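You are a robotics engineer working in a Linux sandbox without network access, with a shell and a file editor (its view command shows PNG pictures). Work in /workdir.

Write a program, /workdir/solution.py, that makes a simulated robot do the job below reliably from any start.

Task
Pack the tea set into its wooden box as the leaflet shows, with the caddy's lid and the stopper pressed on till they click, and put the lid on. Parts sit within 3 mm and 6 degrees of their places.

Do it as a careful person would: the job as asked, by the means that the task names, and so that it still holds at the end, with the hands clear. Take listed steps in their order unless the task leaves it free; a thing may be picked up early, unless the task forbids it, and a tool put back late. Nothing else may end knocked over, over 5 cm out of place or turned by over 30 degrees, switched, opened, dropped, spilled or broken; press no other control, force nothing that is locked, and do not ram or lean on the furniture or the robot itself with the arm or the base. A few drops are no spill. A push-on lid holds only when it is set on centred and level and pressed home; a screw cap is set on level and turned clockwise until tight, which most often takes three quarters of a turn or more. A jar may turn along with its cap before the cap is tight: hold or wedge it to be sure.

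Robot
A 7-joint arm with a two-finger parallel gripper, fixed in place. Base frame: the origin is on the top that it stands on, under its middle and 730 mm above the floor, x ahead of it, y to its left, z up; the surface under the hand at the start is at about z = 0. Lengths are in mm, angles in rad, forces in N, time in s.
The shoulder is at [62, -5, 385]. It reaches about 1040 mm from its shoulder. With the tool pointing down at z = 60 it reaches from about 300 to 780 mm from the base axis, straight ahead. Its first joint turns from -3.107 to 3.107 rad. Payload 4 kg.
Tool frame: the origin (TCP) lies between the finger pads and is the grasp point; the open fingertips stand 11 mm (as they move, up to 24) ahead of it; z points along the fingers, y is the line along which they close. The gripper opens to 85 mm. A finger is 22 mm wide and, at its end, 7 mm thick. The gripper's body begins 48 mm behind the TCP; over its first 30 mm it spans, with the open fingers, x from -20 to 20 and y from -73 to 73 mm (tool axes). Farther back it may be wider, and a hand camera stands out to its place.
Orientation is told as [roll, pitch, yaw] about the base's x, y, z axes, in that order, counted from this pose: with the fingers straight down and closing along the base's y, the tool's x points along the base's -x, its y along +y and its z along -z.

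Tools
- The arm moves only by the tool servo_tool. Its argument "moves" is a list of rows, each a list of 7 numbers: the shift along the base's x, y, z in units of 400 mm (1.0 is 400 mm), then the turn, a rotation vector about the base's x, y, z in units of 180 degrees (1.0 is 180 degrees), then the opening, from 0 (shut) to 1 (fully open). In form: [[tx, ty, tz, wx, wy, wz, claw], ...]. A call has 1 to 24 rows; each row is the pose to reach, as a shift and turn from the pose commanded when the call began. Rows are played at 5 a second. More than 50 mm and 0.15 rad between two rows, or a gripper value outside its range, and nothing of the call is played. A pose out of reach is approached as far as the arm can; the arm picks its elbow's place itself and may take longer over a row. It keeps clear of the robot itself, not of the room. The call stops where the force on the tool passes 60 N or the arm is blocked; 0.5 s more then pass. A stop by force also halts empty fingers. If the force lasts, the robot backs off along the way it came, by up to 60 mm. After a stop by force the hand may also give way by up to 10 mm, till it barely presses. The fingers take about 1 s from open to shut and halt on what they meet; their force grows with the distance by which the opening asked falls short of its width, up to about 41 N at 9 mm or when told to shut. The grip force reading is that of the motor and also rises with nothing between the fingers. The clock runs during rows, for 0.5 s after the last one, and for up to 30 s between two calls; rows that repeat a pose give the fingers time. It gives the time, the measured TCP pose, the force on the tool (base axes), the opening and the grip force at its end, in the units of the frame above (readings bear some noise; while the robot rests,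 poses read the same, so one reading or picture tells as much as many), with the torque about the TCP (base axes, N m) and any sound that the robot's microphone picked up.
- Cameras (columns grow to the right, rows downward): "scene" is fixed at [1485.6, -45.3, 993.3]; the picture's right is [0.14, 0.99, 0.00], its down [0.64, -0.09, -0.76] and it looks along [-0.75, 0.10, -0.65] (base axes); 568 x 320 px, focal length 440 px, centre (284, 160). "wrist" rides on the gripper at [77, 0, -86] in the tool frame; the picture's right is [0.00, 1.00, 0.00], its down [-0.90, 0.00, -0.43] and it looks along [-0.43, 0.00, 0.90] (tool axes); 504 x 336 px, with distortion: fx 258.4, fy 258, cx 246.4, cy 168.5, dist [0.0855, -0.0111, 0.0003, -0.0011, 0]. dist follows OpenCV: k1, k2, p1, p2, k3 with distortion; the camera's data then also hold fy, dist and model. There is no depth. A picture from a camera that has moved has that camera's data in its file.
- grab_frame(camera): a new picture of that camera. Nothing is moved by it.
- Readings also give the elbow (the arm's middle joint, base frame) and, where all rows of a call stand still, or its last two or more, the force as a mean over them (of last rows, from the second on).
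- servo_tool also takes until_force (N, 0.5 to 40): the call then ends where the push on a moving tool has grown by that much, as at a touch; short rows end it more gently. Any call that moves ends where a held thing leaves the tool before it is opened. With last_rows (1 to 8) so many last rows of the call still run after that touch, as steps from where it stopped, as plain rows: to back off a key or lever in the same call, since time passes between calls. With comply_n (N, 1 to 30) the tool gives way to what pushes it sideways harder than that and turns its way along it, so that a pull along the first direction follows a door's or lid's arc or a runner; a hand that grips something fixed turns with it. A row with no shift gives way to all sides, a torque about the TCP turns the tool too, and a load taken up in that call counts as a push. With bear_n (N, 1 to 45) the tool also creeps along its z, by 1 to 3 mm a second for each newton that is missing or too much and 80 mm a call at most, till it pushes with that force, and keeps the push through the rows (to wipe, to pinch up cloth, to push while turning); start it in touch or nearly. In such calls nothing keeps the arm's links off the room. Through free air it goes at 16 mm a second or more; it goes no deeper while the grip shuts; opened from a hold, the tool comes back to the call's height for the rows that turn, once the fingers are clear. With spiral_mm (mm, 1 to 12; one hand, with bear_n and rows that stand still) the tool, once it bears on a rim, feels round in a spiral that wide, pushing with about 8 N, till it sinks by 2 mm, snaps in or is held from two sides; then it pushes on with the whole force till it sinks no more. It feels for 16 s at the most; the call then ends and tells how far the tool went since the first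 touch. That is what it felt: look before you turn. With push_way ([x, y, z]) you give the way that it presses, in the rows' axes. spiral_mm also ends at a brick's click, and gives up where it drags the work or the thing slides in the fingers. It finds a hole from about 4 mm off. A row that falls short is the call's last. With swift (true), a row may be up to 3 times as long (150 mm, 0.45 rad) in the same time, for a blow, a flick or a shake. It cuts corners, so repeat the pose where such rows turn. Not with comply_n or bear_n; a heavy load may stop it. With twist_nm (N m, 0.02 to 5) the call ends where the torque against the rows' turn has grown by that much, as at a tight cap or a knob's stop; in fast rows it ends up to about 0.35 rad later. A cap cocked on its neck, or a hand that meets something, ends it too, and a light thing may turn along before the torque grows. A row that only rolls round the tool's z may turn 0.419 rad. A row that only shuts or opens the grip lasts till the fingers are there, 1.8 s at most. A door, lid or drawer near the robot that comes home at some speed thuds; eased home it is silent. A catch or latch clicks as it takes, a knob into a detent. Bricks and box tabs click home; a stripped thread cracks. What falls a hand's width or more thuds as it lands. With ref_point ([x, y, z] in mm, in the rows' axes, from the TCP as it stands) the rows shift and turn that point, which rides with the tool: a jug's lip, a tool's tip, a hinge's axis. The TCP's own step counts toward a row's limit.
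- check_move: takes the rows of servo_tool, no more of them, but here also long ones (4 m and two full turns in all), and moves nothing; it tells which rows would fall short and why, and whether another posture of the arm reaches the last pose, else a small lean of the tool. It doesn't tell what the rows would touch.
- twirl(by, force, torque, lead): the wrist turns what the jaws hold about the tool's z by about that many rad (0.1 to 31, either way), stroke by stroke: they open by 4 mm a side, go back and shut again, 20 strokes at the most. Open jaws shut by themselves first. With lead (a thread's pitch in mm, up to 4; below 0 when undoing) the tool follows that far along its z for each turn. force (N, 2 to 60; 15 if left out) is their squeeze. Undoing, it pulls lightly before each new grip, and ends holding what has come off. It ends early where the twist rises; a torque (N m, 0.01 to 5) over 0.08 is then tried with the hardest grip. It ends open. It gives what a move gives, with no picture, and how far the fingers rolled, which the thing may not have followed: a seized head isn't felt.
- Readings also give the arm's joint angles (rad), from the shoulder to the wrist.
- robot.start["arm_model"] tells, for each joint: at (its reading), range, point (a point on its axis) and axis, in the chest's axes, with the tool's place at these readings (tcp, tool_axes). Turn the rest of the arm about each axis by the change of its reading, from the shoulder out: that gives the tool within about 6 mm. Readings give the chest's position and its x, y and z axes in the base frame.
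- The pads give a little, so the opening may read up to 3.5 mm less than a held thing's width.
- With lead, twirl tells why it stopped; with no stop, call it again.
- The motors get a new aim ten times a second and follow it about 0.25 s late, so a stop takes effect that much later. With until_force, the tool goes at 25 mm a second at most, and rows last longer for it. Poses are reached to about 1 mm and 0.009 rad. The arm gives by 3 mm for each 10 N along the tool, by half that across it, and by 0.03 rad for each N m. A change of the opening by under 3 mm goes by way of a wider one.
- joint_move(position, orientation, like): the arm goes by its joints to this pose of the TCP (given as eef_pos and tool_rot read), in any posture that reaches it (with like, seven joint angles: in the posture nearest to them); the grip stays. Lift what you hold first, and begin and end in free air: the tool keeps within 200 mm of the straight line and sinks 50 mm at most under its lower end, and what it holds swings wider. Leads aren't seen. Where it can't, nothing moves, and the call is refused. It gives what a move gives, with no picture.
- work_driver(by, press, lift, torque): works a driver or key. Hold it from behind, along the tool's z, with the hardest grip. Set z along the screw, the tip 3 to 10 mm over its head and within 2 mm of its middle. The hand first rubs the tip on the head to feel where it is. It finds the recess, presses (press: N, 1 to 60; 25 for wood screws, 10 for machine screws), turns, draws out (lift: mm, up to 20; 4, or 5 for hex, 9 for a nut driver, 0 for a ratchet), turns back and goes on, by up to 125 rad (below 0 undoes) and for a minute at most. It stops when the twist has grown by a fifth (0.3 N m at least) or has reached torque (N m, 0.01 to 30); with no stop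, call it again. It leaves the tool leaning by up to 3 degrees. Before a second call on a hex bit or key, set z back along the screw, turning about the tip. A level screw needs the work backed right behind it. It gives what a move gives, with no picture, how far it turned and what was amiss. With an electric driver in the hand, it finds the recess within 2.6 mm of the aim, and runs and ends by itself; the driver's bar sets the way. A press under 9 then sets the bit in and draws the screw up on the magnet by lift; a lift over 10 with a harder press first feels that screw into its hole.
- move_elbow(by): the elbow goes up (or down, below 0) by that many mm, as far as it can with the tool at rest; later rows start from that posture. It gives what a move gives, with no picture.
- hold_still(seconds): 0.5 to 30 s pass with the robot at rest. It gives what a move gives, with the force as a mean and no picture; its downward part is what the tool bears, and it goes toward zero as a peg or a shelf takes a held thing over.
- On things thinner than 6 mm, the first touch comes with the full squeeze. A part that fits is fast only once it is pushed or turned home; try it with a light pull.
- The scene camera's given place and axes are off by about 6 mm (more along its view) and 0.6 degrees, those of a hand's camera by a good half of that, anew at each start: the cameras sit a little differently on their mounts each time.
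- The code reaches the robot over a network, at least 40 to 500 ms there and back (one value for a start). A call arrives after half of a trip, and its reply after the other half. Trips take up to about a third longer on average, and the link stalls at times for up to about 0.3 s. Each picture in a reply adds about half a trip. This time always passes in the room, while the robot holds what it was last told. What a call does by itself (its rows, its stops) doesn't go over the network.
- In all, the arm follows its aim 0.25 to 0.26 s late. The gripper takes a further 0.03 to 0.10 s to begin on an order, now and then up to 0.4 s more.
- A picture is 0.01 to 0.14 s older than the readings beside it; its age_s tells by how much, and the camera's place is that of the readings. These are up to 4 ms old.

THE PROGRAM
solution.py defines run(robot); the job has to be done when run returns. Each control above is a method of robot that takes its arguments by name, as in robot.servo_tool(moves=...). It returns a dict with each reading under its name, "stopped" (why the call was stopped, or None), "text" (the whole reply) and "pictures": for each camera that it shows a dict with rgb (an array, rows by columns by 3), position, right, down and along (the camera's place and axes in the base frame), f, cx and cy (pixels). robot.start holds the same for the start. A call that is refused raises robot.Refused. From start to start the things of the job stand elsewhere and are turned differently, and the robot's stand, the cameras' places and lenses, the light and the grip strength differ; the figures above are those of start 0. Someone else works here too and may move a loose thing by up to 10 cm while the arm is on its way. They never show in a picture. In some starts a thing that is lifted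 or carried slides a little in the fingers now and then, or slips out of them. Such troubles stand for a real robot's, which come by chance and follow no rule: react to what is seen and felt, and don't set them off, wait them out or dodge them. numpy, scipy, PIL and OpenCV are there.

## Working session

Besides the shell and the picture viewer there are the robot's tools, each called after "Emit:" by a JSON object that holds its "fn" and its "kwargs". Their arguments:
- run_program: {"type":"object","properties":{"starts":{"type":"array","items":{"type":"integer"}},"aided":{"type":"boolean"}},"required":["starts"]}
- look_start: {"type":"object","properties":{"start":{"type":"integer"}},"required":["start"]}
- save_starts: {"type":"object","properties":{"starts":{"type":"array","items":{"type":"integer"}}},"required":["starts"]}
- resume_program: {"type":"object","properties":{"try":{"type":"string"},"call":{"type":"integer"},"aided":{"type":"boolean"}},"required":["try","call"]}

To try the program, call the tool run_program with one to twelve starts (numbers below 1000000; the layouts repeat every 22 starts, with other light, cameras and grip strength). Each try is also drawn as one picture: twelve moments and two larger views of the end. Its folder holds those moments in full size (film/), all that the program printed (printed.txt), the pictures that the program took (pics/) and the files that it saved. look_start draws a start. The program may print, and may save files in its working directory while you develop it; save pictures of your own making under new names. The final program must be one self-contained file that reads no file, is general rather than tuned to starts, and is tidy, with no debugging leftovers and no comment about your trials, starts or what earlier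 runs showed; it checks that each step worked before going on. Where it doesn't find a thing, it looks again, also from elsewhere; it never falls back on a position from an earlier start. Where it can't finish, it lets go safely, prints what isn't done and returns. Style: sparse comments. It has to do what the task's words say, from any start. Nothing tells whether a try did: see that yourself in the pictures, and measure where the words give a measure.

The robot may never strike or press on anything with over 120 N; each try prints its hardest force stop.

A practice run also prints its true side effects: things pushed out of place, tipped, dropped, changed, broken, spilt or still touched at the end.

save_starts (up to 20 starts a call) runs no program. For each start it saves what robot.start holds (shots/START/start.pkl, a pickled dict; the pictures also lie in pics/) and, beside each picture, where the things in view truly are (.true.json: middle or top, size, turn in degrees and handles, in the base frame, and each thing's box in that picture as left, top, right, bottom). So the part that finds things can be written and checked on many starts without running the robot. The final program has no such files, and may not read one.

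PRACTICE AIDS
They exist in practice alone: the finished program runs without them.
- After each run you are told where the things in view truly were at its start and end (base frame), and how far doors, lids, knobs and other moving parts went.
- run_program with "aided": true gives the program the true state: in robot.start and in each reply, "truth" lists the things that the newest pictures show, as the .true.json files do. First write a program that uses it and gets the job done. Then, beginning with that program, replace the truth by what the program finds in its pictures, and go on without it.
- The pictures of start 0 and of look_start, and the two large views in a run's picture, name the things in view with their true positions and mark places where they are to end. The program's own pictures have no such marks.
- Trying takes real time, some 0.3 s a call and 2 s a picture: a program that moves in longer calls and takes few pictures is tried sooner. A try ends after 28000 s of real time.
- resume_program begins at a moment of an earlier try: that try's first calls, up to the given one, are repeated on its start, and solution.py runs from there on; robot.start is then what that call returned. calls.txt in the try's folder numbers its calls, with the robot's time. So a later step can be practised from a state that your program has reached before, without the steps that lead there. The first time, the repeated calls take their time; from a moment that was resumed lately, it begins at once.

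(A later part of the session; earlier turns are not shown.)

View /workdir/tmp/m.png

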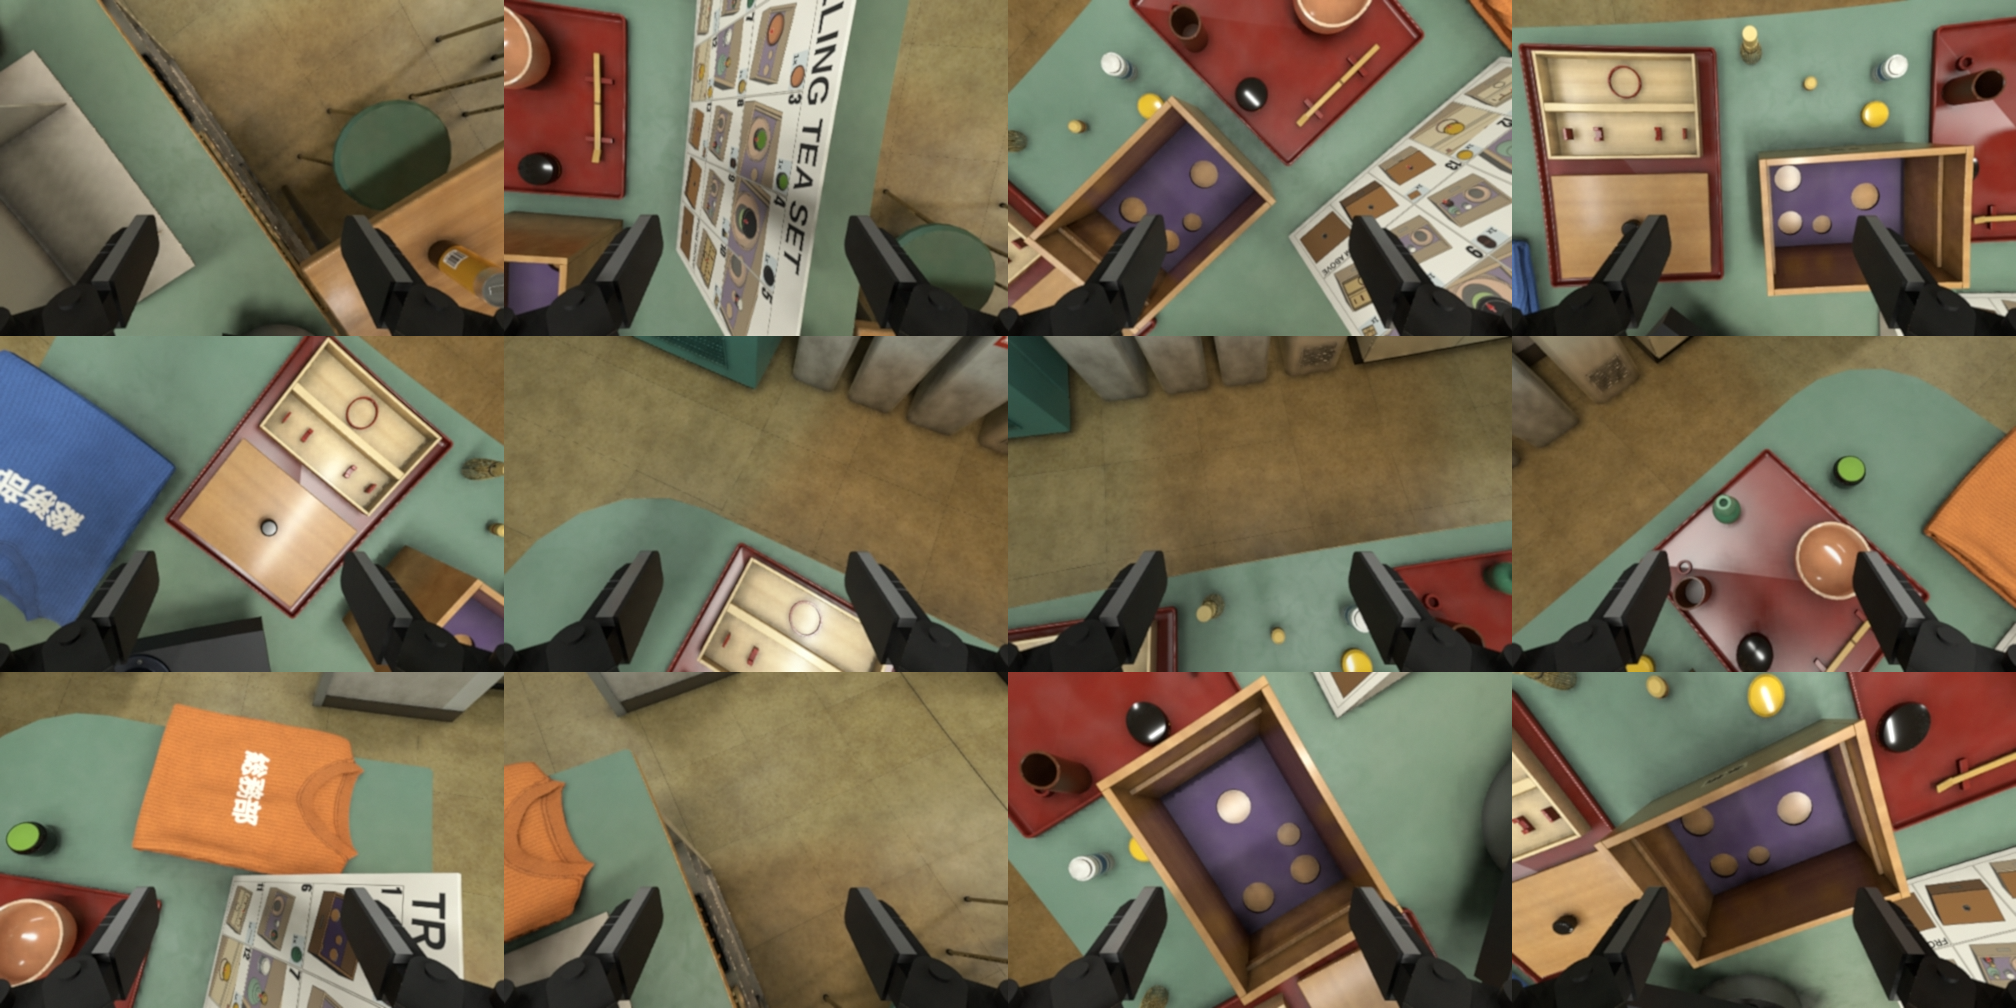

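```bash
cd /workdir && ls src tmp runs && wc -l src/*.py && cat build.sh
```

```text
runs:
002_start1
004_start0
005_start0
006_start0
007_start0
008_start1
009_start2
010_start2
011_start2
012_start2
013_start2
014_start2
014_start5
014_start7
014_start8
015_start2
015_start5
015_start7
015_start8

src:
a_base.py
b_shapes.py
c_view.py
e_arm.py
f_plan.py
g_pack.py
z_dev.py

tmp:
a.png
a1.py
a2.py
a3.py
a4.py
a5.py
a6.py
a7.py
ba.py
bowl.py
c.py
d0.npy
dv.py
geo.py
k.py
m.png
m1.py
m2.py
m3.py
mont.py
probe1.py
probe2.py
probe3.py
prof.py
t1.py
t2.py
t3.py
tr.py
v.py
z.py
  115 src/a_base.py
  189 src/b_shapes.py
  216 src/c_view.py
  190 src/e_arm.py
  176 src/f_plan.py
  216 src/g_pack.py
   49 src/z_dev.py
 1151 total
cd /workdir; cat src/[a-y]_*.py > solution.py; if [ "$1" = dev ]; then cat src/z_dev.py >> solution.py; fi; python3 -c "import ast;ast.parse(open('solution.py').read())"
```

```bash
cd /workdir && cat src/a_base.py src/b_shapes.py
```

```text
"""Packs the travelling tea set into its box, step by step as its leaflet shows.

All things are found by fitting their known outlines to the hand camera's pictures.
Poses are 4 x 4 matrices in the base frame; a part's origin is the middle of its foot.
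"""
import cv2
import numpy as np
from scipy.spatial.transform import Rotation

PI = np.pi
UP = np.array([0.0, 0.0, 1.0])
RED_TRAY_FLOOR = 4.0


class Trouble(Exception):
    """A step did not work out this time."""


# ---------------------------------------------------------------- geometry

def shift(x=0.0, y=0.0, z=0.0):
    pose = np.eye(4)
    pose[:3, 3] = x, y, z
    return pose


def turn(x=0.0, y=0.0, z=0.0):
    pose = np.eye(4)
    pose[:3, :3] = cv2.Rodrigues(np.array([x, y, z], float))[0]
    return pose


def inverse(pose):
    return np.linalg.inv(pose)


def apply(pose, points):
    return points @ pose[:3, :3].T + pose[:3, 3]


def rotvec(matrix):
    return Rotation.from_matrix(matrix[:3, :3]).as_rotvec()


def norm(vectors):
    return np.linalg.norm(vectors, axis=-1)


def unit(vectors):
    return vectors / (norm(vectors)[..., None] + 1e-12)


def wrap(angle):
    return (angle + PI) % (2 * PI) - PI


def yaw_of(pose):
    return np.arctan2(-pose[0, 1], pose[1, 1])


def lean_of(pose):
    return np.arccos(np.clip(pose[2, 2], -1, 1))


def raised(pose, height):
    return shift(z=height) @ pose


def nudged(pose, step):
    """The pose shifted by step[:3] and turned about its own origin by step[3:]."""
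    result = turn(*step[3:6]) @ pose
    result[:3, 3] = pose[:3, 3] + step[:3]
    return result


def step_between(start, end):
    return np.r_[end[:3, 3] - start[:3, 3], rotvec(end[:3, :3] @ start[:3, :3].T)]


def segment(a, b, spacing=12.0):
    """Points along an edge, each as position and direction."""
    a, b = np.array(a, float), np.array(b, float)
    count = max(2, int(norm(b - a) / spacing))
    along = (np.arange(count)[:, None] + 0.5) / count
    return np.c_[a + along * (b - a), np.tile(unit(b - a), (count, 1))]


def circle(radius, z, x=0.0, y=0.0, count=32):
    angle = np.arange(count) * 2 * PI / count
    cos, sin, zero = np.cos(angle), np.sin(angle), np.zeros(count)
    return np.c_[x + radius * cos, y + radius * sin, z + zero, -sin, cos, zero]


def rectangle(a, b, z, spacing=12.0):
    corners = [(-a, -b, z), (a, -b, z), (a, b, z), (-a, b, z)]
    return np.vstack([segment(corners[i - 1], corners[i], spacing) for i in range(4)])


def faces(edges, eye):
    """Which points of an anticlockwise level outline have their outer side toward the eye."""
    return (eye[0] - edges[:, 0]) * edges[:, 4] - (eye[1] - edges[:, 1]) * edges[:, 3] > 0


def block_distance(points, low, high):
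    low, high = np.array(low, float), np.array(high, float)
    beyond = np.abs(points - (low + high) / 2) - (high - low) / 2
    return norm(np.maximum(beyond, 0)) + np.minimum(beyond.max(-1), 0)


def block_points(low, high, spacing):
    axes = [np.linspace(a, b, max(2, int(np.ceil((b - a) / spacing)) + 1)) for a, b in zip(low, high)]
    points = np.stack(np.meshgrid(*axes), -1).reshape(-1, 3)
    return points[block_distance(points, low, high) > -1e-6]


# ---------------------------------------------------------------- the things

class Round:
    """A turned part. Its outline is given as (radius, height) from the foot up."""
    spins = True

    def __init__(self, name, outline, rings=(), hollow=None):
        self.name = name
        self.outline = np.array(outline, float)
        self.rings = rings
        self.hollow = hollow
        self.radius, self.height = self.outline.max(0)
        closed = np.vstack([(0, 0), self.outline, (0, self.height)])
        self.run = unit(np.diff(closed, axis=0))
        self.normal = np.c_[self.run[:, 1], -self.run[:, 0]]
        self.circles = [circle(r, z, count=int(np.clip(1.5 * r, 20, 48))) for r, z in self.outline]
        heights = np.linspace(0, self.height, int(self.height / 8) + 2)
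        self.points = np.vstack([circle(self.radius_at(z), z, count=16)[:, :3] for z in heights])

    def radius_at(self, z):
        return np.interp(z, self.outline[:, 1], self.outline[:, 0], left=0, right=0)

    def hides(self, points, eye):
        steps = np.arange(1.5, self.height + 2 * self.radius, 2.0)
        ray = points[:, None] + steps[None, :, None] * unit(eye - points)[:, None]
        return (norm(ray[..., :2]) < self.radius_at(ray[..., 2]) - 0.3).any(1)

    def edges(self, eye):
        found = []
        for i, (ring, (radius, z)) in enumerate(zip(self.circles, self.outline)):
            sight = np.c_[ring[:, :2] @ eye[:2] / radius - radius, np.full(len(ring), eye[2] - z)]
            found.append(ring[(sight @ self.normal[i] > 0) != (sight @ self.normal[i + 1] > 0)])
        away, bearing = norm(eye[:2]) + 1e-6, np.arctan2(eye[1], eye[0])
        for i, (low, high) in enumerate(zip(self.outline, self.outline[1:]), 1):
            (out, up), (dr, dz) = self.normal[i], self.run[i]
            cos = (out * low[0] - up * (eye[2] - low[1])) / (out * away + 1e-9)
            if abs(cos) < 1:
                count = max(1, int(norm(high - low) * away / norm(eye) / 3))
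                r, z = (low + (np.arange(count)[:, None] + 0.5) / count * (high - low)).T
                for angle in bearing + np.arccos(cos) * np.array([-1, 1]):
                    c, s = np.cos(angle), np.sin(angle)
                    found.append(np.c_[r * c, r * s, z, np.tile((dr * c, dr * s, dz), (count, 1))])
        found += [circle(r, z, count=int(np.clip(1.5 * r, 16, 48))) for r, z in self.rings]
        found = np.vstack(found)
        return found[~self.hides(found[:, :3], eye)]

    def distance(self, points):
        r, z = norm(points[..., :2]), points[..., 2]
        level = np.clip(z, 0, self.height)
        side, end = r - self.radius_at(level), np.abs(z - level)
        if self.hollow is not None:
            inner = np.interp(level, *np.array(self.hollow).T[::-1], left=-50)
            side = np.maximum(side, inner - r)
        return np.where(end > 0, np.hypot(np.maximum(side, 0), end), side)


class Joinery:
    """A thing made of blocks, each given by two opposite corners."""
    spins = False
    blocks = ()

    def __init__(self):
        self.points = np.vstack([block_points(low, high, 20) for low, high in self.blocks])
        self.radius = norm(self.points[:, :2]).max()
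        self.height = self.points[:, 2].max()

    def distance(self, points):
        return np.min([block_distance(points, low, high) for low, high in self.blocks], axis=0)


class Box(Joinery):
    """The name plate is on the -y side."""
    name = "box"
    RIM, LEDGE, LINING, FLOOR = 134.0, 99.5, 16.0, 8.0
    WELLS = {"bowl": (-51, 0, 22.8), "napkin tube": (21, 44, 15.9),
             "gourd": (74, 38, 20.3), "whisk tube": (74, -38, 21.9)}
    blocks = [((-120, -85, 0), (120, 85, LINING)),
              ((-120, -85, 0), (-112, 85, RIM)), ((112, -85, 0), (120, 85, RIM)),
              ((-120, -85, 0), (120, -77, RIM)), ((-120, 77, 0), (120, 85, RIM)),
              ((-112, -77, 90), (-107, 77, LEDGE)), ((107, -77, 90), (112, 77, LEDGE))]

    def hides(self, points, eye):
        rise = (self.RIM - points[:, 2]) / (eye[2] - points[:, 2])
        crossing = points + rise[:, None] * (eye - points)
        inside = (np.abs(points[:, :2]) < (113, 78)).all(1) & (rise > 0)
        return inside & (np.abs(crossing[:, :2]) > (108, 74)).any(1)

    def edges(self, eye):
        found = [rectangle(119.8, 84.7, self.RIM), rectangle(112, 77, self.RIM)]
        for x, y, radius in self.WELLS.values():
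            mouth, foot = (circle(radius, z, x, y, 20) for z in (self.LINING - 0.8, self.FLOOR + 1))
            found += [mouth[faces(mouth, eye)], foot[~faces(foot, eye)]]
        found = np.vstack(found)
        return found[~self.hides(found[:, :3], eye)]


class InnerTray(Joinery):
    """The ring for the incense case is on the -y side, the rests for the scoop on the +y side."""
    name = "inner tray"
    RING, RESTS, FLOOR, NOTCH = -39.0, 38.0, 3.0, 10.0
    blocks = [((-111, -76, 0), (111, 76, FLOOR)), ((-111, -6, 0), (111, 6, 25)),
              ((-111, -76, 0), (-107, 76, 25)), ((107, -76, 0), (111, 76, 25)),
              ((-111, -76, 0), (111, -72, 25)), ((-111, 72, 0), (111, 76, 25)),
              ((-49, 27, 0), (-41, 49, 15)), ((41, 27, 0), (49, 49, 15))]

    def edges(self, eye):
        outer, inner = rectangle(110.6, 75.6, 25), rectangle(106.8, 71.8, 25)
        bar = np.vstack([segment((-100, -5.6, 24.7), (100, -5.6, 24.7)),
                         segment((100, 5.6, 24.7), (-100, 5.6, 24.7))])
        rings = [circle(radius, 5.3, y=self.RING, count=24) for radius in (20.9, 24.1)]
        return np.vstack([outer, inner, bar] + rings)


class BoxLid(Joinery):
    name = "box lid"
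    PLUG, TOP = 5.0, 13.0
    blocks = [((-120, -85, PLUG), (120, 85, TOP)), ((-111, -76, 0), (111, 76, PLUG)),
              ((-12, -12, TOP), (12, 12, 33))]
    knob = Round("knob", [(13.8, 0), (13.8, 16), (11, 20)])

    def edges(self, eye):
        top, under = rectangle(119.3, 84.3, self.TOP), rectangle(119.3, 84.3, self.PLUG + 1.2)
        knob = self.knob.edges(eye - self.TOP * UP) + (0, 0, self.TOP, 0, 0, 0)
        return np.vstack([top[~faces(top, eye)], under[faces(under, eye)], knob])


class Scoop(Joinery):
    """The upturned tip is at +x."""
    name = "scoop"
    blocks = [((-81, -4, 0), (62, 4, 3)), ((62, -5, 0), (82, 5, 9))]

    def edges(self, eye):
        found = [segment((-81, -4, 2), (-81, 4, 2), 2), segment((82, -5, 7.5), (82, 5, 7.5), 2)]
        found += [segment((x, -3.5, 3), (x, 3.5, 3), 2) for x in (-10.5, -7.5)]
        for side in (-1, 1):
            z = 0.5 if side * eye[1] > 4 else 2.7
            found += [segment((-80, 4 * side, z), (60, 4 * side, z), 6),
                      segment((63, 5 * side, z), (81, 5 * side, z + 5.5), 5)]
        return np.vstack(found)


class Leaflet(Joinery):
    """A card on a strut; it faces -y."""
    name = "leaflet"
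    blocks = [((-212, -97 + 25 * i, 0), (212, 97, 44.5 * (i + 1))) for i in range(6)]

    def edges(self, eye):
        corners = [(-210, -96, 1), (210, -96, 1), (210, 55, 263), (-210, 55, 263)]
        return np.vstack([segment(corners[i - 1], corners[i], 20) for i in range(4)])


class RedTray(Joinery):
    def __init__(self, name, a, b):
        self.name, self.half = name, (a, b)
        self.blocks = [((-a, -b, 0), (a, b, RED_TRAY_FLOOR)),
                       ((-a, -b, 0), (7 - a, b, 14)), ((a - 7, -b, 0), (a, b, 14)),
                       ((-a, -b, 0), (a, 7 - b, 14)), ((-a, b - 7, 0), (a, b, 14))]
        super().__init__()

    def edges(self, eye):
        top, foot = (rectangle(*self.half, z, 20) for z in (12, 2))
        return np.vstack([top[~faces(top, eye)], foot[faces(foot, eye)]])


class Stand(Joinery):
    """The robot's own plate, column and pole."""
    name = "stand"
    blocks = [((-115, -125, 62), (112, 232, 102)), ((-110, -110, 0), (110, 110, 62)),
              ((5, -55, 0), (115, 55, 440)), ((-105, 145, 0), (-35, 215, 900))]


BOX, TRAY, LID, SCOOP, LEAFLET, STAND = Box(), InnerTray(), BoxLid(), Scoop(), Leaflet(), Stand()
UTENSIL_TRAY, LID_TRAY = RedTray("utensil tray", 140, 170), RedTray("lid tray", 140, 190)
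BOWL = Round("bowl", [(22, 0), (22, 8), (33, 11), (42.4, 20.4), (48.3, 32.2), (50.4, 46), (50.9, 62.5)],
             rings=[(47.3, 62.6), (50.9, 62.6)], hollow=[(20, 11), (32, 15), (40, 23), (45, 34), (47, 46), (47.3, 62)])
CADDY = Round("caddy", [(19, 0), (24.2, 4.8), (25.8, 14), (25.9, 30), (23.1, 30.1), (23, 41.8)], rings=[(21, 41.9)])
CADDY_LID = Round("caddy lid", [(25.9, 0), (25.7, 12.7), (24.4, 17.1), (18, 19.3), (6, 20.3)])
NAPKIN = Round("napkin tube", [(14.8, 0), (15, 45.5), (12, 45.6), (12, 50), (5, 52)],
               rings=[(15.2, 20.1), (15.2, 31.8)])
GOURD = Round("gourd", [(19.2, 0), (19.5, 8), (21.8, 14), (22.5, 20), (20.9, 27), (16.5, 34), (11.1, 38.8),
                        (15.3, 43.8), (16, 49), (14.6, 54), (10.5, 59), (10.5, 63.2)],
              rings=[(6.3, 63.3), (10.5, 63.3)])
STOPPER = Round("stopper", [(5.4, 0), (5.5, 6.9), (9.3, 7), (9.4, 21.6), (6.6, 24.7)], rings=[(9.5, 21.5)])
TUBE = Round("whisk tube", [(20.7, 0), (20.9, 57.8)], rings=[(17.9, 57.9)], hollow=[(18, 3), (18, 58)])
WHISK = Round("whisk", [(12, 0), (16, 4.6), (16.6, 12), (15.2, 24), (11.1, 38), (9.3, 47), (9, 85.2)],
              rings=[(9, 85.3)])
INCENSE = Round("incense case", [(18.7, 0), (19.9, 2), (20, 12.7), (17.4, 15.8), (8, 17)], rings=[(20.1, 12.5)])
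```

```bash
cd /workdir && cat src/c_view.py src/e_arm.py
```

```text
# ---------------------------------------------------------------- the hand

MOUNT = shift(76.8, 0, -86.5) @ turn(y=np.radians(-25.5)) @ turn(z=PI / 2)
FULL_OPENING = 85.0


def tip_ahead(width):
    """How far the fingertips stand ahead of the TCP; they swing on 57.5 mm links."""
    return np.sqrt(57.5 ** 2 - (width / 2 - 5.7) ** 2) - 33.0


def finger_parts(width):
    """One finger as convex pieces, each a cloud of points in the tool frame."""
    pad, tip = width / 2, tip_ahead(width)
    swing = np.arcsin(37 / 57.5) - np.arcsin((pad - 5.7) / 57.5) - 0.119
    knuckle = (30.6 + 31.7 * np.cos(swing), -83.5 + 31.7 * np.sin(swing))
    inner, outer = (pad + 7.5, tip - 44.5), (pad + 25.5, tip - 51)

    def link(a, b, half_width, radius):
        rod = np.array([(0, *a), (0, *b)])
        rod = rod[0] + np.linspace(0, 1, 5)[:, None] * (rod[1] - rod[0])
        ring = circle(radius, 0, count=6)[:, [2, 0, 1]]
        return np.vstack([(rod[:, None] + ring + (x, 0, 0)).reshape(-1, 3) for x in (-half_width, half_width)])

    return [block_points((-11, pad, tip - 37.5), (11, pad + 7, tip), 7.5),
            link((pad + 7.5, tip - 21), inner, 7.5, 6), link((pad + 8, tip - 33), outer, 7.5, 6),
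            link(outer, knuckle, 13.5, 6), link(inner, (13.2, -77.5), 19.5, 6)]


def hand_points(width):
    finger = np.vstack(finger_parts(width))
    body = [block_points((-20, -43, -95), (20, 43, -62), 20), block_points((55, -15, -115), (93, 15, -81), 20),
            block_points((-55, -18, -128), (-20, 18, -83), 18), block_points((30, -48, -175), (78, 48, -135), 25)]
    body += [circle(42, z, count=12)[:, :3] for z in (-110, -140, -170, -200)]
    body += [circle(55, z, count=10)[:, :3] for z in (-240, -280, -320, -360)]
    return np.vstack([finger, finger * (1, -1, 1)] + body)


# ---------------------------------------------------------------- pictures

class View:
    """A picture with its camera. `error` is how the camera sits off its given place."""

    def __init__(self, picture, width=None, error=np.eye(4)):
        self.image = cv2.GaussianBlur(picture["rgb"].astype(np.float32), (0, 0), 0.6)
        self.roots = np.sqrt(self.image + 10)
        self.size = np.array(self.image.shape[1::-1])
        self.focal = np.array([picture["f"], picture.get("fy", picture["f"])])
        self.centre = np.array([picture["cx"], picture["cy"]])
        self.dist = np.array(picture.get("dist", np.zeros(5)), float)
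        self.given = shift(*picture["position"])
        axes = np.column_stack([picture["right"], picture["down"], picture["along"]])
        self.given[:3, :3] = Rotation.from_matrix(axes).as_matrix()
        self.tool = self.given @ inverse(MOUNT)
        self.width = width
        self.correct(error)

    def correct(self, error):
        self.pose = self.given @ error
        self.eye = self.pose[:3, 3]
        self.clear = np.zeros(self.image.shape[:2], np.uint8)
        self.clear[4:-4, 4:-4] = 1
        if self.width is not None:
            for piece in finger_parts(self.width):
                for side in (-1, 1):
                    self.cover(apply(self.tool, piece * (1, side, 1)))

    def cover(self, points):
        """Marks what a convex thing hides."""
        local = (points - self.eye) @ self.pose[:3, :3]
        local[:, 2] = np.maximum(local[:, 2], 10)
        hull = cv2.convexHull(np.round(self.pixels(local)).astype(np.int32))
        cv2.fillConvexPoly(self.clear, hull, 0)
        cv2.polylines(self.clear, [hull], True, 0, 7)

    def pixels(self, local):
        depth = np.maximum(local[..., 2], 1e-3)
        x, y = np.clip(local[..., 0] / depth, -1.8, 1.8), np.clip(local[..., 1] / depth, -1.8, 1.8)
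        k1, k2, p1, p2, k3 = self.dist
        r2 = x * x + y * y
        gain = 1 + r2 * (k1 + r2 * (k2 + r2 * k3))
        return self.centre + self.focal * np.stack([x * gain + 2 * p1 * x * y + p2 * (r2 + 2 * x * x),
                                                    y * gain + 2 * p2 * x * y + p1 * (r2 + 2 * y * y)], -1)

    def project(self, points):
        return self.pixels((points - self.eye) @ self.pose[:3, :3])

    @staticmethod
    def sample(pixels, image):
        return cv2.remap(image, pixels.astype(np.float32), None, cv2.INTER_LINEAR)

    def shows(self, pixels):
        column, row = np.moveaxis(np.clip(np.round(pixels), 0, self.size - 1).astype(int), -1, 0)
        return self.clear[row, column] > 0

    def outline(self, shape, pose):
        """The shape's edge points in view, with their pixels and the edges' normals there."""
        edges = shape.edges(apply(inverse(pose), self.eye))
        points = apply(pose, edges[:, :3])
        pixels = self.project(points)
        along = unit(self.project(points + 0.2 * edges[:, 3:] @ pose[:3, :3].T) - pixels)
        seen = self.shows(pixels)
        return points[seen], pixels[seen], along[seen, ::-1] * (1, -1)

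    def nearest_edges(self, pixels, normals, reach):
        """For each pixel, how far along its normal the picture's edge lies, and how strong it is."""
        steps = np.arange(-reach - 1, reach + 1.01, 0.5)
        line = pixels[:, None] + steps[None, :, None] * normals[:, None]
        sideways = (normals[:, ::-1] * (1, -1))[:, None]
        colour = sum(self.sample(line + k * sideways, self.roots) for k in (-1, 0, 1)) / 3
        slope, steps = norm(colour[:, 2:] - colour[:, :-2]), steps[1:-1]
        peak = (slope[:, 1:-1] >= slope[:, :-2]) & (slope[:, 1:-1] > slope[:, 2:])
        rows = np.arange(len(pixels))
        best = np.argmax(peak * slope[:, 1:-1] * np.exp(-0.7 * (steps[1:-1] / reach) ** 2), 1) + 1
        before, top, after = slope[rows, best - 1], slope[rows, best], slope[rows, best + 1]
        between = 0.25 * (before - after) / np.minimum(before - 2 * top + after, -1e-6)
        return steps[best] + np.clip(between, -0.5, 0.5), top * peak[rows, best - 1]


def edge_evidence(view, shape, pose, reach):
    """Offsets of the picture's edges from the shape's, their weights, and how motion changes them."""
    points, pixels, normals = view.outline(shape, pose)
    if not len(points):
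        return points, np.zeros(0), np.zeros(0), np.zeros((0, 3))
    offsets, strength = view.nearest_edges(pixels, normals, reach)
    gradient = np.stack([((view.project(points + 0.1 * axis) - pixels) * normals).sum(1) * 10
                         for axis in np.eye(3)], 1)
    return points, offsets, np.clip((strength - 0.1) / 0.5, 0, 1), gradient


def robust_solve(jacobian, offsets, weights, scale, slack, moved):
    """Least squares that discounts outliers and keeps moved + step within about slack."""
    step = np.zeros(len(slack))
    for _ in range(5):
        w = weights / (1 + ((offsets - jacobian @ step) / scale) ** 2) / 1.5
        step = np.linalg.solve((jacobian.T * w) @ jacobian + np.diag(slack ** -2.0),
                               (jacobian.T * w) @ offsets - moved / slack ** 2)
    return step


def fit(views, shape, pose, slack, axes=None, reaches=(5, 3.5, 2.5, 1.5, 1.5)):
    """Refines a pose. Slack is its uncertainty along and about the given axes (else level ones at its foot).

    Also gives the share of the outline that the pictures bear out.
    """
    axes = shift(*pose[:3, 3]) if axes is None else axes
    slack, moved, start = np.array(slack, float), np.zeros(6), inverse(axes) @ pose
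    for reach in reaches:
        evidence = [edge_evidence(view, shape, pose, reach) for view in views]
        points, offsets, weights, gradient = (np.concatenate(column) for column in zip(*evidence))
        if len(points) < 8:
            return pose, 0.0
        gradient, lever = gradient @ axes[:3, :3], apply(inverse(axes), points) - moved[:3]
        jacobian = np.c_[gradient, np.cross(lever, gradient)]
        step = robust_solve(jacobian, offsets, weights, 0.3 * reach, slack, moved)
        moved = moved + step
        pose = axes @ nudged(np.eye(4), moved) @ start
    return pose, float(np.mean(np.sqrt(weights) * (np.abs(offsets - jacobian @ step) < 1)))


def edge_scores(view, shape, poses):
    """For many poses of like aspect: how much of the outline lies on edges, and how much is in view."""
    edges = shape.edges(apply(inverse(poses[0]), view.eye))
    edges = edges[::len(edges) // 120 + 1]
    turned = poses[:, :3, :3].transpose(0, 2, 1)
    points = edges[:, :3] @ turned + poses[:, None, :3, 3]
    pixels = view.project(points)
    along = 1.5 * unit(view.project(points + 0.2 * edges[:, 3:] @ turned) - pixels)
    across, lengthwise = (norm(view.sample(pixels + way, view.roots) - view.sample(pixels - way, view.roots))
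                          for way in (along[..., ::-1] * (1, -1), along))
    seen = view.shows(pixels)
    return (np.tanh(np.maximum(across - lengthwise, 0)) * seen).sum(1), seen.sum(1)


def seek(views, shape, pose, spans, slack, axes=None, spacing=1.5):
    """Like fit, but first tries all over a range of poses; spans are its half widths."""
    axes = shift(*pose[:3, 3]) if axes is None else axes
    lever = norm(apply(inverse(axes) @ pose, shape.points)).mean()
    sizes = spacing / np.array([1, 1, 1, lever, lever, lever])
    counts = np.round(np.array(spans) / sizes)
    cells = np.stack(np.meshgrid(*[np.arange(-n, n + 1) for n in counts]), -1).reshape(-1, 6)
    cells = cells[np.argsort(norm(cells))]
    motions = np.tile(np.eye(4), (len(cells), 1, 1))
    motions[:, :3, :3] = Rotation.from_rotvec(cells[:, 3:] * sizes[3:]).as_matrix()
    motions[:, :3, 3] = cells[:, :3] * sizes[:3]
    poses = axes @ motions @ inverse(axes) @ pose
    met, seen = np.sum([edge_scores(view, shape, poses) for view in views], 0)
    scores = met / (seen + 0.2 * seen.max() + 1)
    found = [fit(views, shape, pose, slack, axes)]
    for _ in range(4):
        best = np.argmax(scores)
        other, support = fit(views, shape, poses[best], slack, axes @ motions[best])
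        found.append((other, support - 0.05))
        scores[norm(cells - cells[best]) < 2.5] = -1
    return max(found, key=lambda result: result[1])


def calibrate(views, box):
    """Finds the box's pose together with the error of the camera's mount."""
    slack = np.array([20, 20, 0.2, 1e-4, 1e-4, 0.2, 4, 4, 4, 0.01, 0.01, 0.01])
    error, moved = inverse(views[0].given) @ views[0].pose, np.zeros(12)
    for reach in (9, 7, 5, 3.5, 2.5, 1.5, 1.5, 1.5):
        rows = []
        for view in views:
            points, offsets, weights, gradient = edge_evidence(view, BOX, box, reach)
            axes = view.pose[:3, :3]
            rows.append(np.c_[offsets, weights, gradient, np.cross(points - box[:3, 3], gradient),
                              -gradient @ axes, -np.cross(points - view.eye, gradient) @ axes])
        rows = np.vstack(rows)
        step = robust_solve(rows[:, 2:], rows[:, 0], rows[:, 1], 0.3 * reach, slack, moved)
        box, error, moved = nudged(box, step), error @ nudged(np.eye(4), step[6:]), moved + step
        for view in views:
            view.correct(error)
    return box, error, float(np.mean((rows[:, 1] > 0) & (np.abs(rows[:, 0]) < 1)))


# ---------------------------------------------------------------- the arm

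SHOULDER = np.array([61.0, 0.0, 385.0])
UPPER_ARM, FOREARM, WRIST_TO_TCP = 420.8, 314.3, 309.5
NEAREST, FARTHEST = 247.0, 731.0
WRIST_LIMITS = np.array([3.05, 2.04, 3.05])
FINGERS_DOWN = np.diag([-1.0, 1.0, -1.0])


def hand(heading, tilt):
    """The hand points down, tilted toward the heading; its camera is on that side."""
    return turn(z=heading) @ turn(y=-tilt) @ turn(x=PI)


def heading_of(pose):
    return wrap(yaw_of(pose) + PI)


def wrist_of(pose):
    return pose[:3, 3] - WRIST_TO_TCP * pose[:3, 2]


def bearing_of(point):
    return np.arctan2(point[1] - SHOULDER[1], point[0] - SHOULDER[0])


def reach_margin(pose):
    arm = wrist_of(pose) - SHOULDER
    return min(norm(arm * (1, 1, arm[2] > 0)) - NEAREST, FARTHEST - norm(arm))


def within_reach(pose, margin=6.0):
    """The pose, drawn in or pushed out at its height as far as the arm needs."""
    arm = wrist_of(pose) - SHOULDER
    low, high = (np.sqrt(max(d ** 2 - arm[2] ** 2, 200.0 ** 2)) for d in (NEAREST + margin, FARTHEST - margin))
    out = norm(arm[:2])
    return shift(*(arm[:2] / out * (np.clip(out, low, high) - out))) @ pose


def postures(pose):
    """The two sets of joint angles that reach the pose with the elbow on top, the roomier first."""
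    arm = wrist_of(pose) - SHOULDER
    span = np.clip(norm(arm), NEAREST, FARTHEST)
    elbow = np.arccos((span ** 2 - UPPER_ARM ** 2 - FOREARM ** 2) / (2 * UPPER_ARM * FOREARM))
    shoulder = np.arctan2(norm(arm[:2]), arm[2]) - np.arcsin(FOREARM * np.sin(elbow) / span)
    base = np.arctan2(arm[1], arm[0])
    rest = (turn(z=base) @ turn(y=shoulder + elbow)).T[:3, :3] @ pose[:3, :3] @ turn(z=PI)[:3, :3]
    roll, bend = np.arctan2(-rest[1, 2], rest[0, 2]), np.arccos(np.clip(rest[2, 2], -1, 1))
    spin = np.arctan2(-rest[2, 1], -rest[2, 0])
    both = [np.array([base, shoulder, 0, elbow, wrap(roll + k * PI), bend * (1 - 2 * k), wrap(spin + k * PI)])
            for k in (0, 1)]
    return sorted(both, key=lambda joints: -wrist_room(joints))


def wrist_room(joints):
    return np.min(WRIST_LIMITS - np.abs(joints[4:]))


def straight(start, end, spacing=20.0):
    step = step_between(start, end)
    count = int(max(1, np.ceil(norm(step[:3]) / spacing), np.ceil(norm(step[3:]) / 0.1)))
    return [nudged(start, step * (i + 1) / count) for i in range(count)]


def swing(start, end, spin):
    """A path on which the wrist circles the base while the heading changes by spin."""
    a, b = wrist_of(start), wrist_of(end)
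    out = norm((a - SHOULDER)[:2]), norm((b - SHOULDER)[:2])
    bend = rotvec((turn(z=-spin) @ end)[:3, :3] @ start[:3, :3].T)
    length = abs(bearing_of(b) - bearing_of(a)) * max(out) + abs(out[1] - out[0]) + abs(b[2] - a[2])
    count = int(max(length / 25, (abs(spin) + norm(bend)) / 0.1)) + 1
    path = []
    for share in np.arange(1, count + 1) / count:
        pose = turn(z=spin * share) @ turn(*bend * share) @ start
        bearing = bearing_of(a) + share * (bearing_of(b) - bearing_of(a))
        radial = (out[0] + share * (out[1] - out[0])) * np.array([np.cos(bearing), np.sin(bearing)])
        pose[:2, 3] = SHOULDER[:2] + radial + WRIST_TO_TCP * pose[:2, 2]
        pose[2, 3] = start[2, 3] + share * (end[2, 3] - start[2, 3])
        path.append(pose)
    return path


def paced(start, path, stride, slowest):
    """The path cut into rows of about stride mm, with a gentle start and end."""
    poses = [start] + list(path)
    steps = [step_between(a, b) for a, b in zip(poses, poses[1:])]
    marks = np.r_[0, np.cumsum([max(norm(s[:3]), 330 * norm(s[3:]), 1e-6) for s in steps])]
    rows, at = [], 0.0
    while at < marks[-1]:
        at = min(marks[-1], at + min(stride, slowest + at, slowest + 0.4 * (marks[-1] - at)))
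        i = min(np.searchsorted(marks, at), len(steps)) - 1
        rows.append(nudged(poses[i], steps[i] * (at - marks[i]) / (marks[i + 1] - marks[i])))
    return rows


class Arm:
    def __init__(self, robot):
        self.robot = robot
        self.reading = robot.start
        self.bias = np.zeros(6)
        self.camera_error = np.eye(4)
        self.opening = FULL_OPENING
        self.clicked = False
        self.aim = self.pose

    @property
    def pose(self):
        pose = shift(*self.reading["eef_pos"])
        pose[:3, :3] = Rotation.from_euler("xyz", self.reading["tool_rot"]).as_matrix() @ FINGERS_DOWN
        return nudged(pose, self.bias)

    @property
    def width(self):
        return float(np.clip(self.reading["gripper_width"], 0, FULL_OPENING))

    @property
    def force(self):
        return np.array(self.reading.get("mean force", self.reading["contact_force"]), float)

    def rows(self, poses):
        rows, last = [], np.zeros(3)
        for pose in poses:
            step = step_between(self.aim, pose)
            spin = min((step[3:], step[3:] - 2 * PI * unit(step[3:])), key=lambda s: norm(s - last))
            rows.append([*map(float, step[:3] / 400), *map(float, spin / PI), self.opening / FULL_OPENING])
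            last = spin
        return rows

    def play(self, poses, **options):
        """Plays the rows; tells whether they ran to their end."""
        for first in range(0, len(poses), 21):
            part = poses[first:first + 21]
            self.reading = self.robot.servo_tool(moves=self.rows(part), **options)
            self.clicked |= any(word in str(self.reading.get("heard")) for word in ("click", "snap"))
            self.aim = part[-1]
            off = step_between(self.aim, self.pose)
            if self.reading["stopped"] or norm(off[:3]) > 14 or norm(off[3:]) > 0.05:
                self.aim = self.pose
                return False
        return True

    def follow(self, path, stride=42.0, slowest=8.0):
        if not self.play(paced(self.aim, path, stride, slowest)):
            raise Trouble(f"a move was cut short ({self.reading['stopped'] or 'out of reach'})")

    def feel(self, goal, force, stride=5.0):
        """Goes straight toward the goal; tells whether it touched something on the way."""
        return not self.play(straight(self.aim, goal, stride), until_force=force)

    def settle(self, goal, tolerance=0.5, angle=0.01, tries=5):
        """Corrects the aim until the measured pose is at the goal."""
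        for _ in range(tries):
            off = step_between(self.pose, goal)
            if norm(off[:2]) < tolerance and abs(off[2]) < 1.2 and norm(off[3:]) < angle:
                break
            self.follow([nudged(self.aim, 0.8 * off)])
        self.aim = self.pose

    def set_opening(self, opening):
        self.opening = float(np.clip(opening, 0, FULL_OPENING))
        self.play([self.aim] * 3)

    def can_follow(self, path):
        picks = np.unique(np.linspace(0, len(path) - 1, 24).round().astype(int))
        try:
            return "fall short" not in self.robot.check_move(moves=self.rows([path[i] for i in picks]))["text"]
        except self.robot.Refused:
            return False

    def move_by_joints(self, goal):
        angles = Rotation.from_matrix(goal[:3, :3] @ FINGERS_DOWN).as_euler("xyz")
        for joints in postures(goal):
            try:
                self.reading = self.robot.joint_move(position=goal[:3, 3].tolist(), orientation=angles.tolist(),
                                                     like=joints.tolist())
            except self.robot.Refused:
                continue
            self.aim = self.pose
            return not self.reading["stopped"]
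        return False

    def look(self):
        """A picture from the hand; its camera's place also sharpens the pose readings."""
        view = View(self.robot.grab_frame(camera="wrist")["pictures"]["wrist"], self.width, self.camera_error)
        before = self.pose
        self.bias = self.bias + step_between(before, view.tool)
        self.aim = nudged(self.aim, step_between(before, self.pose))
        return view
```

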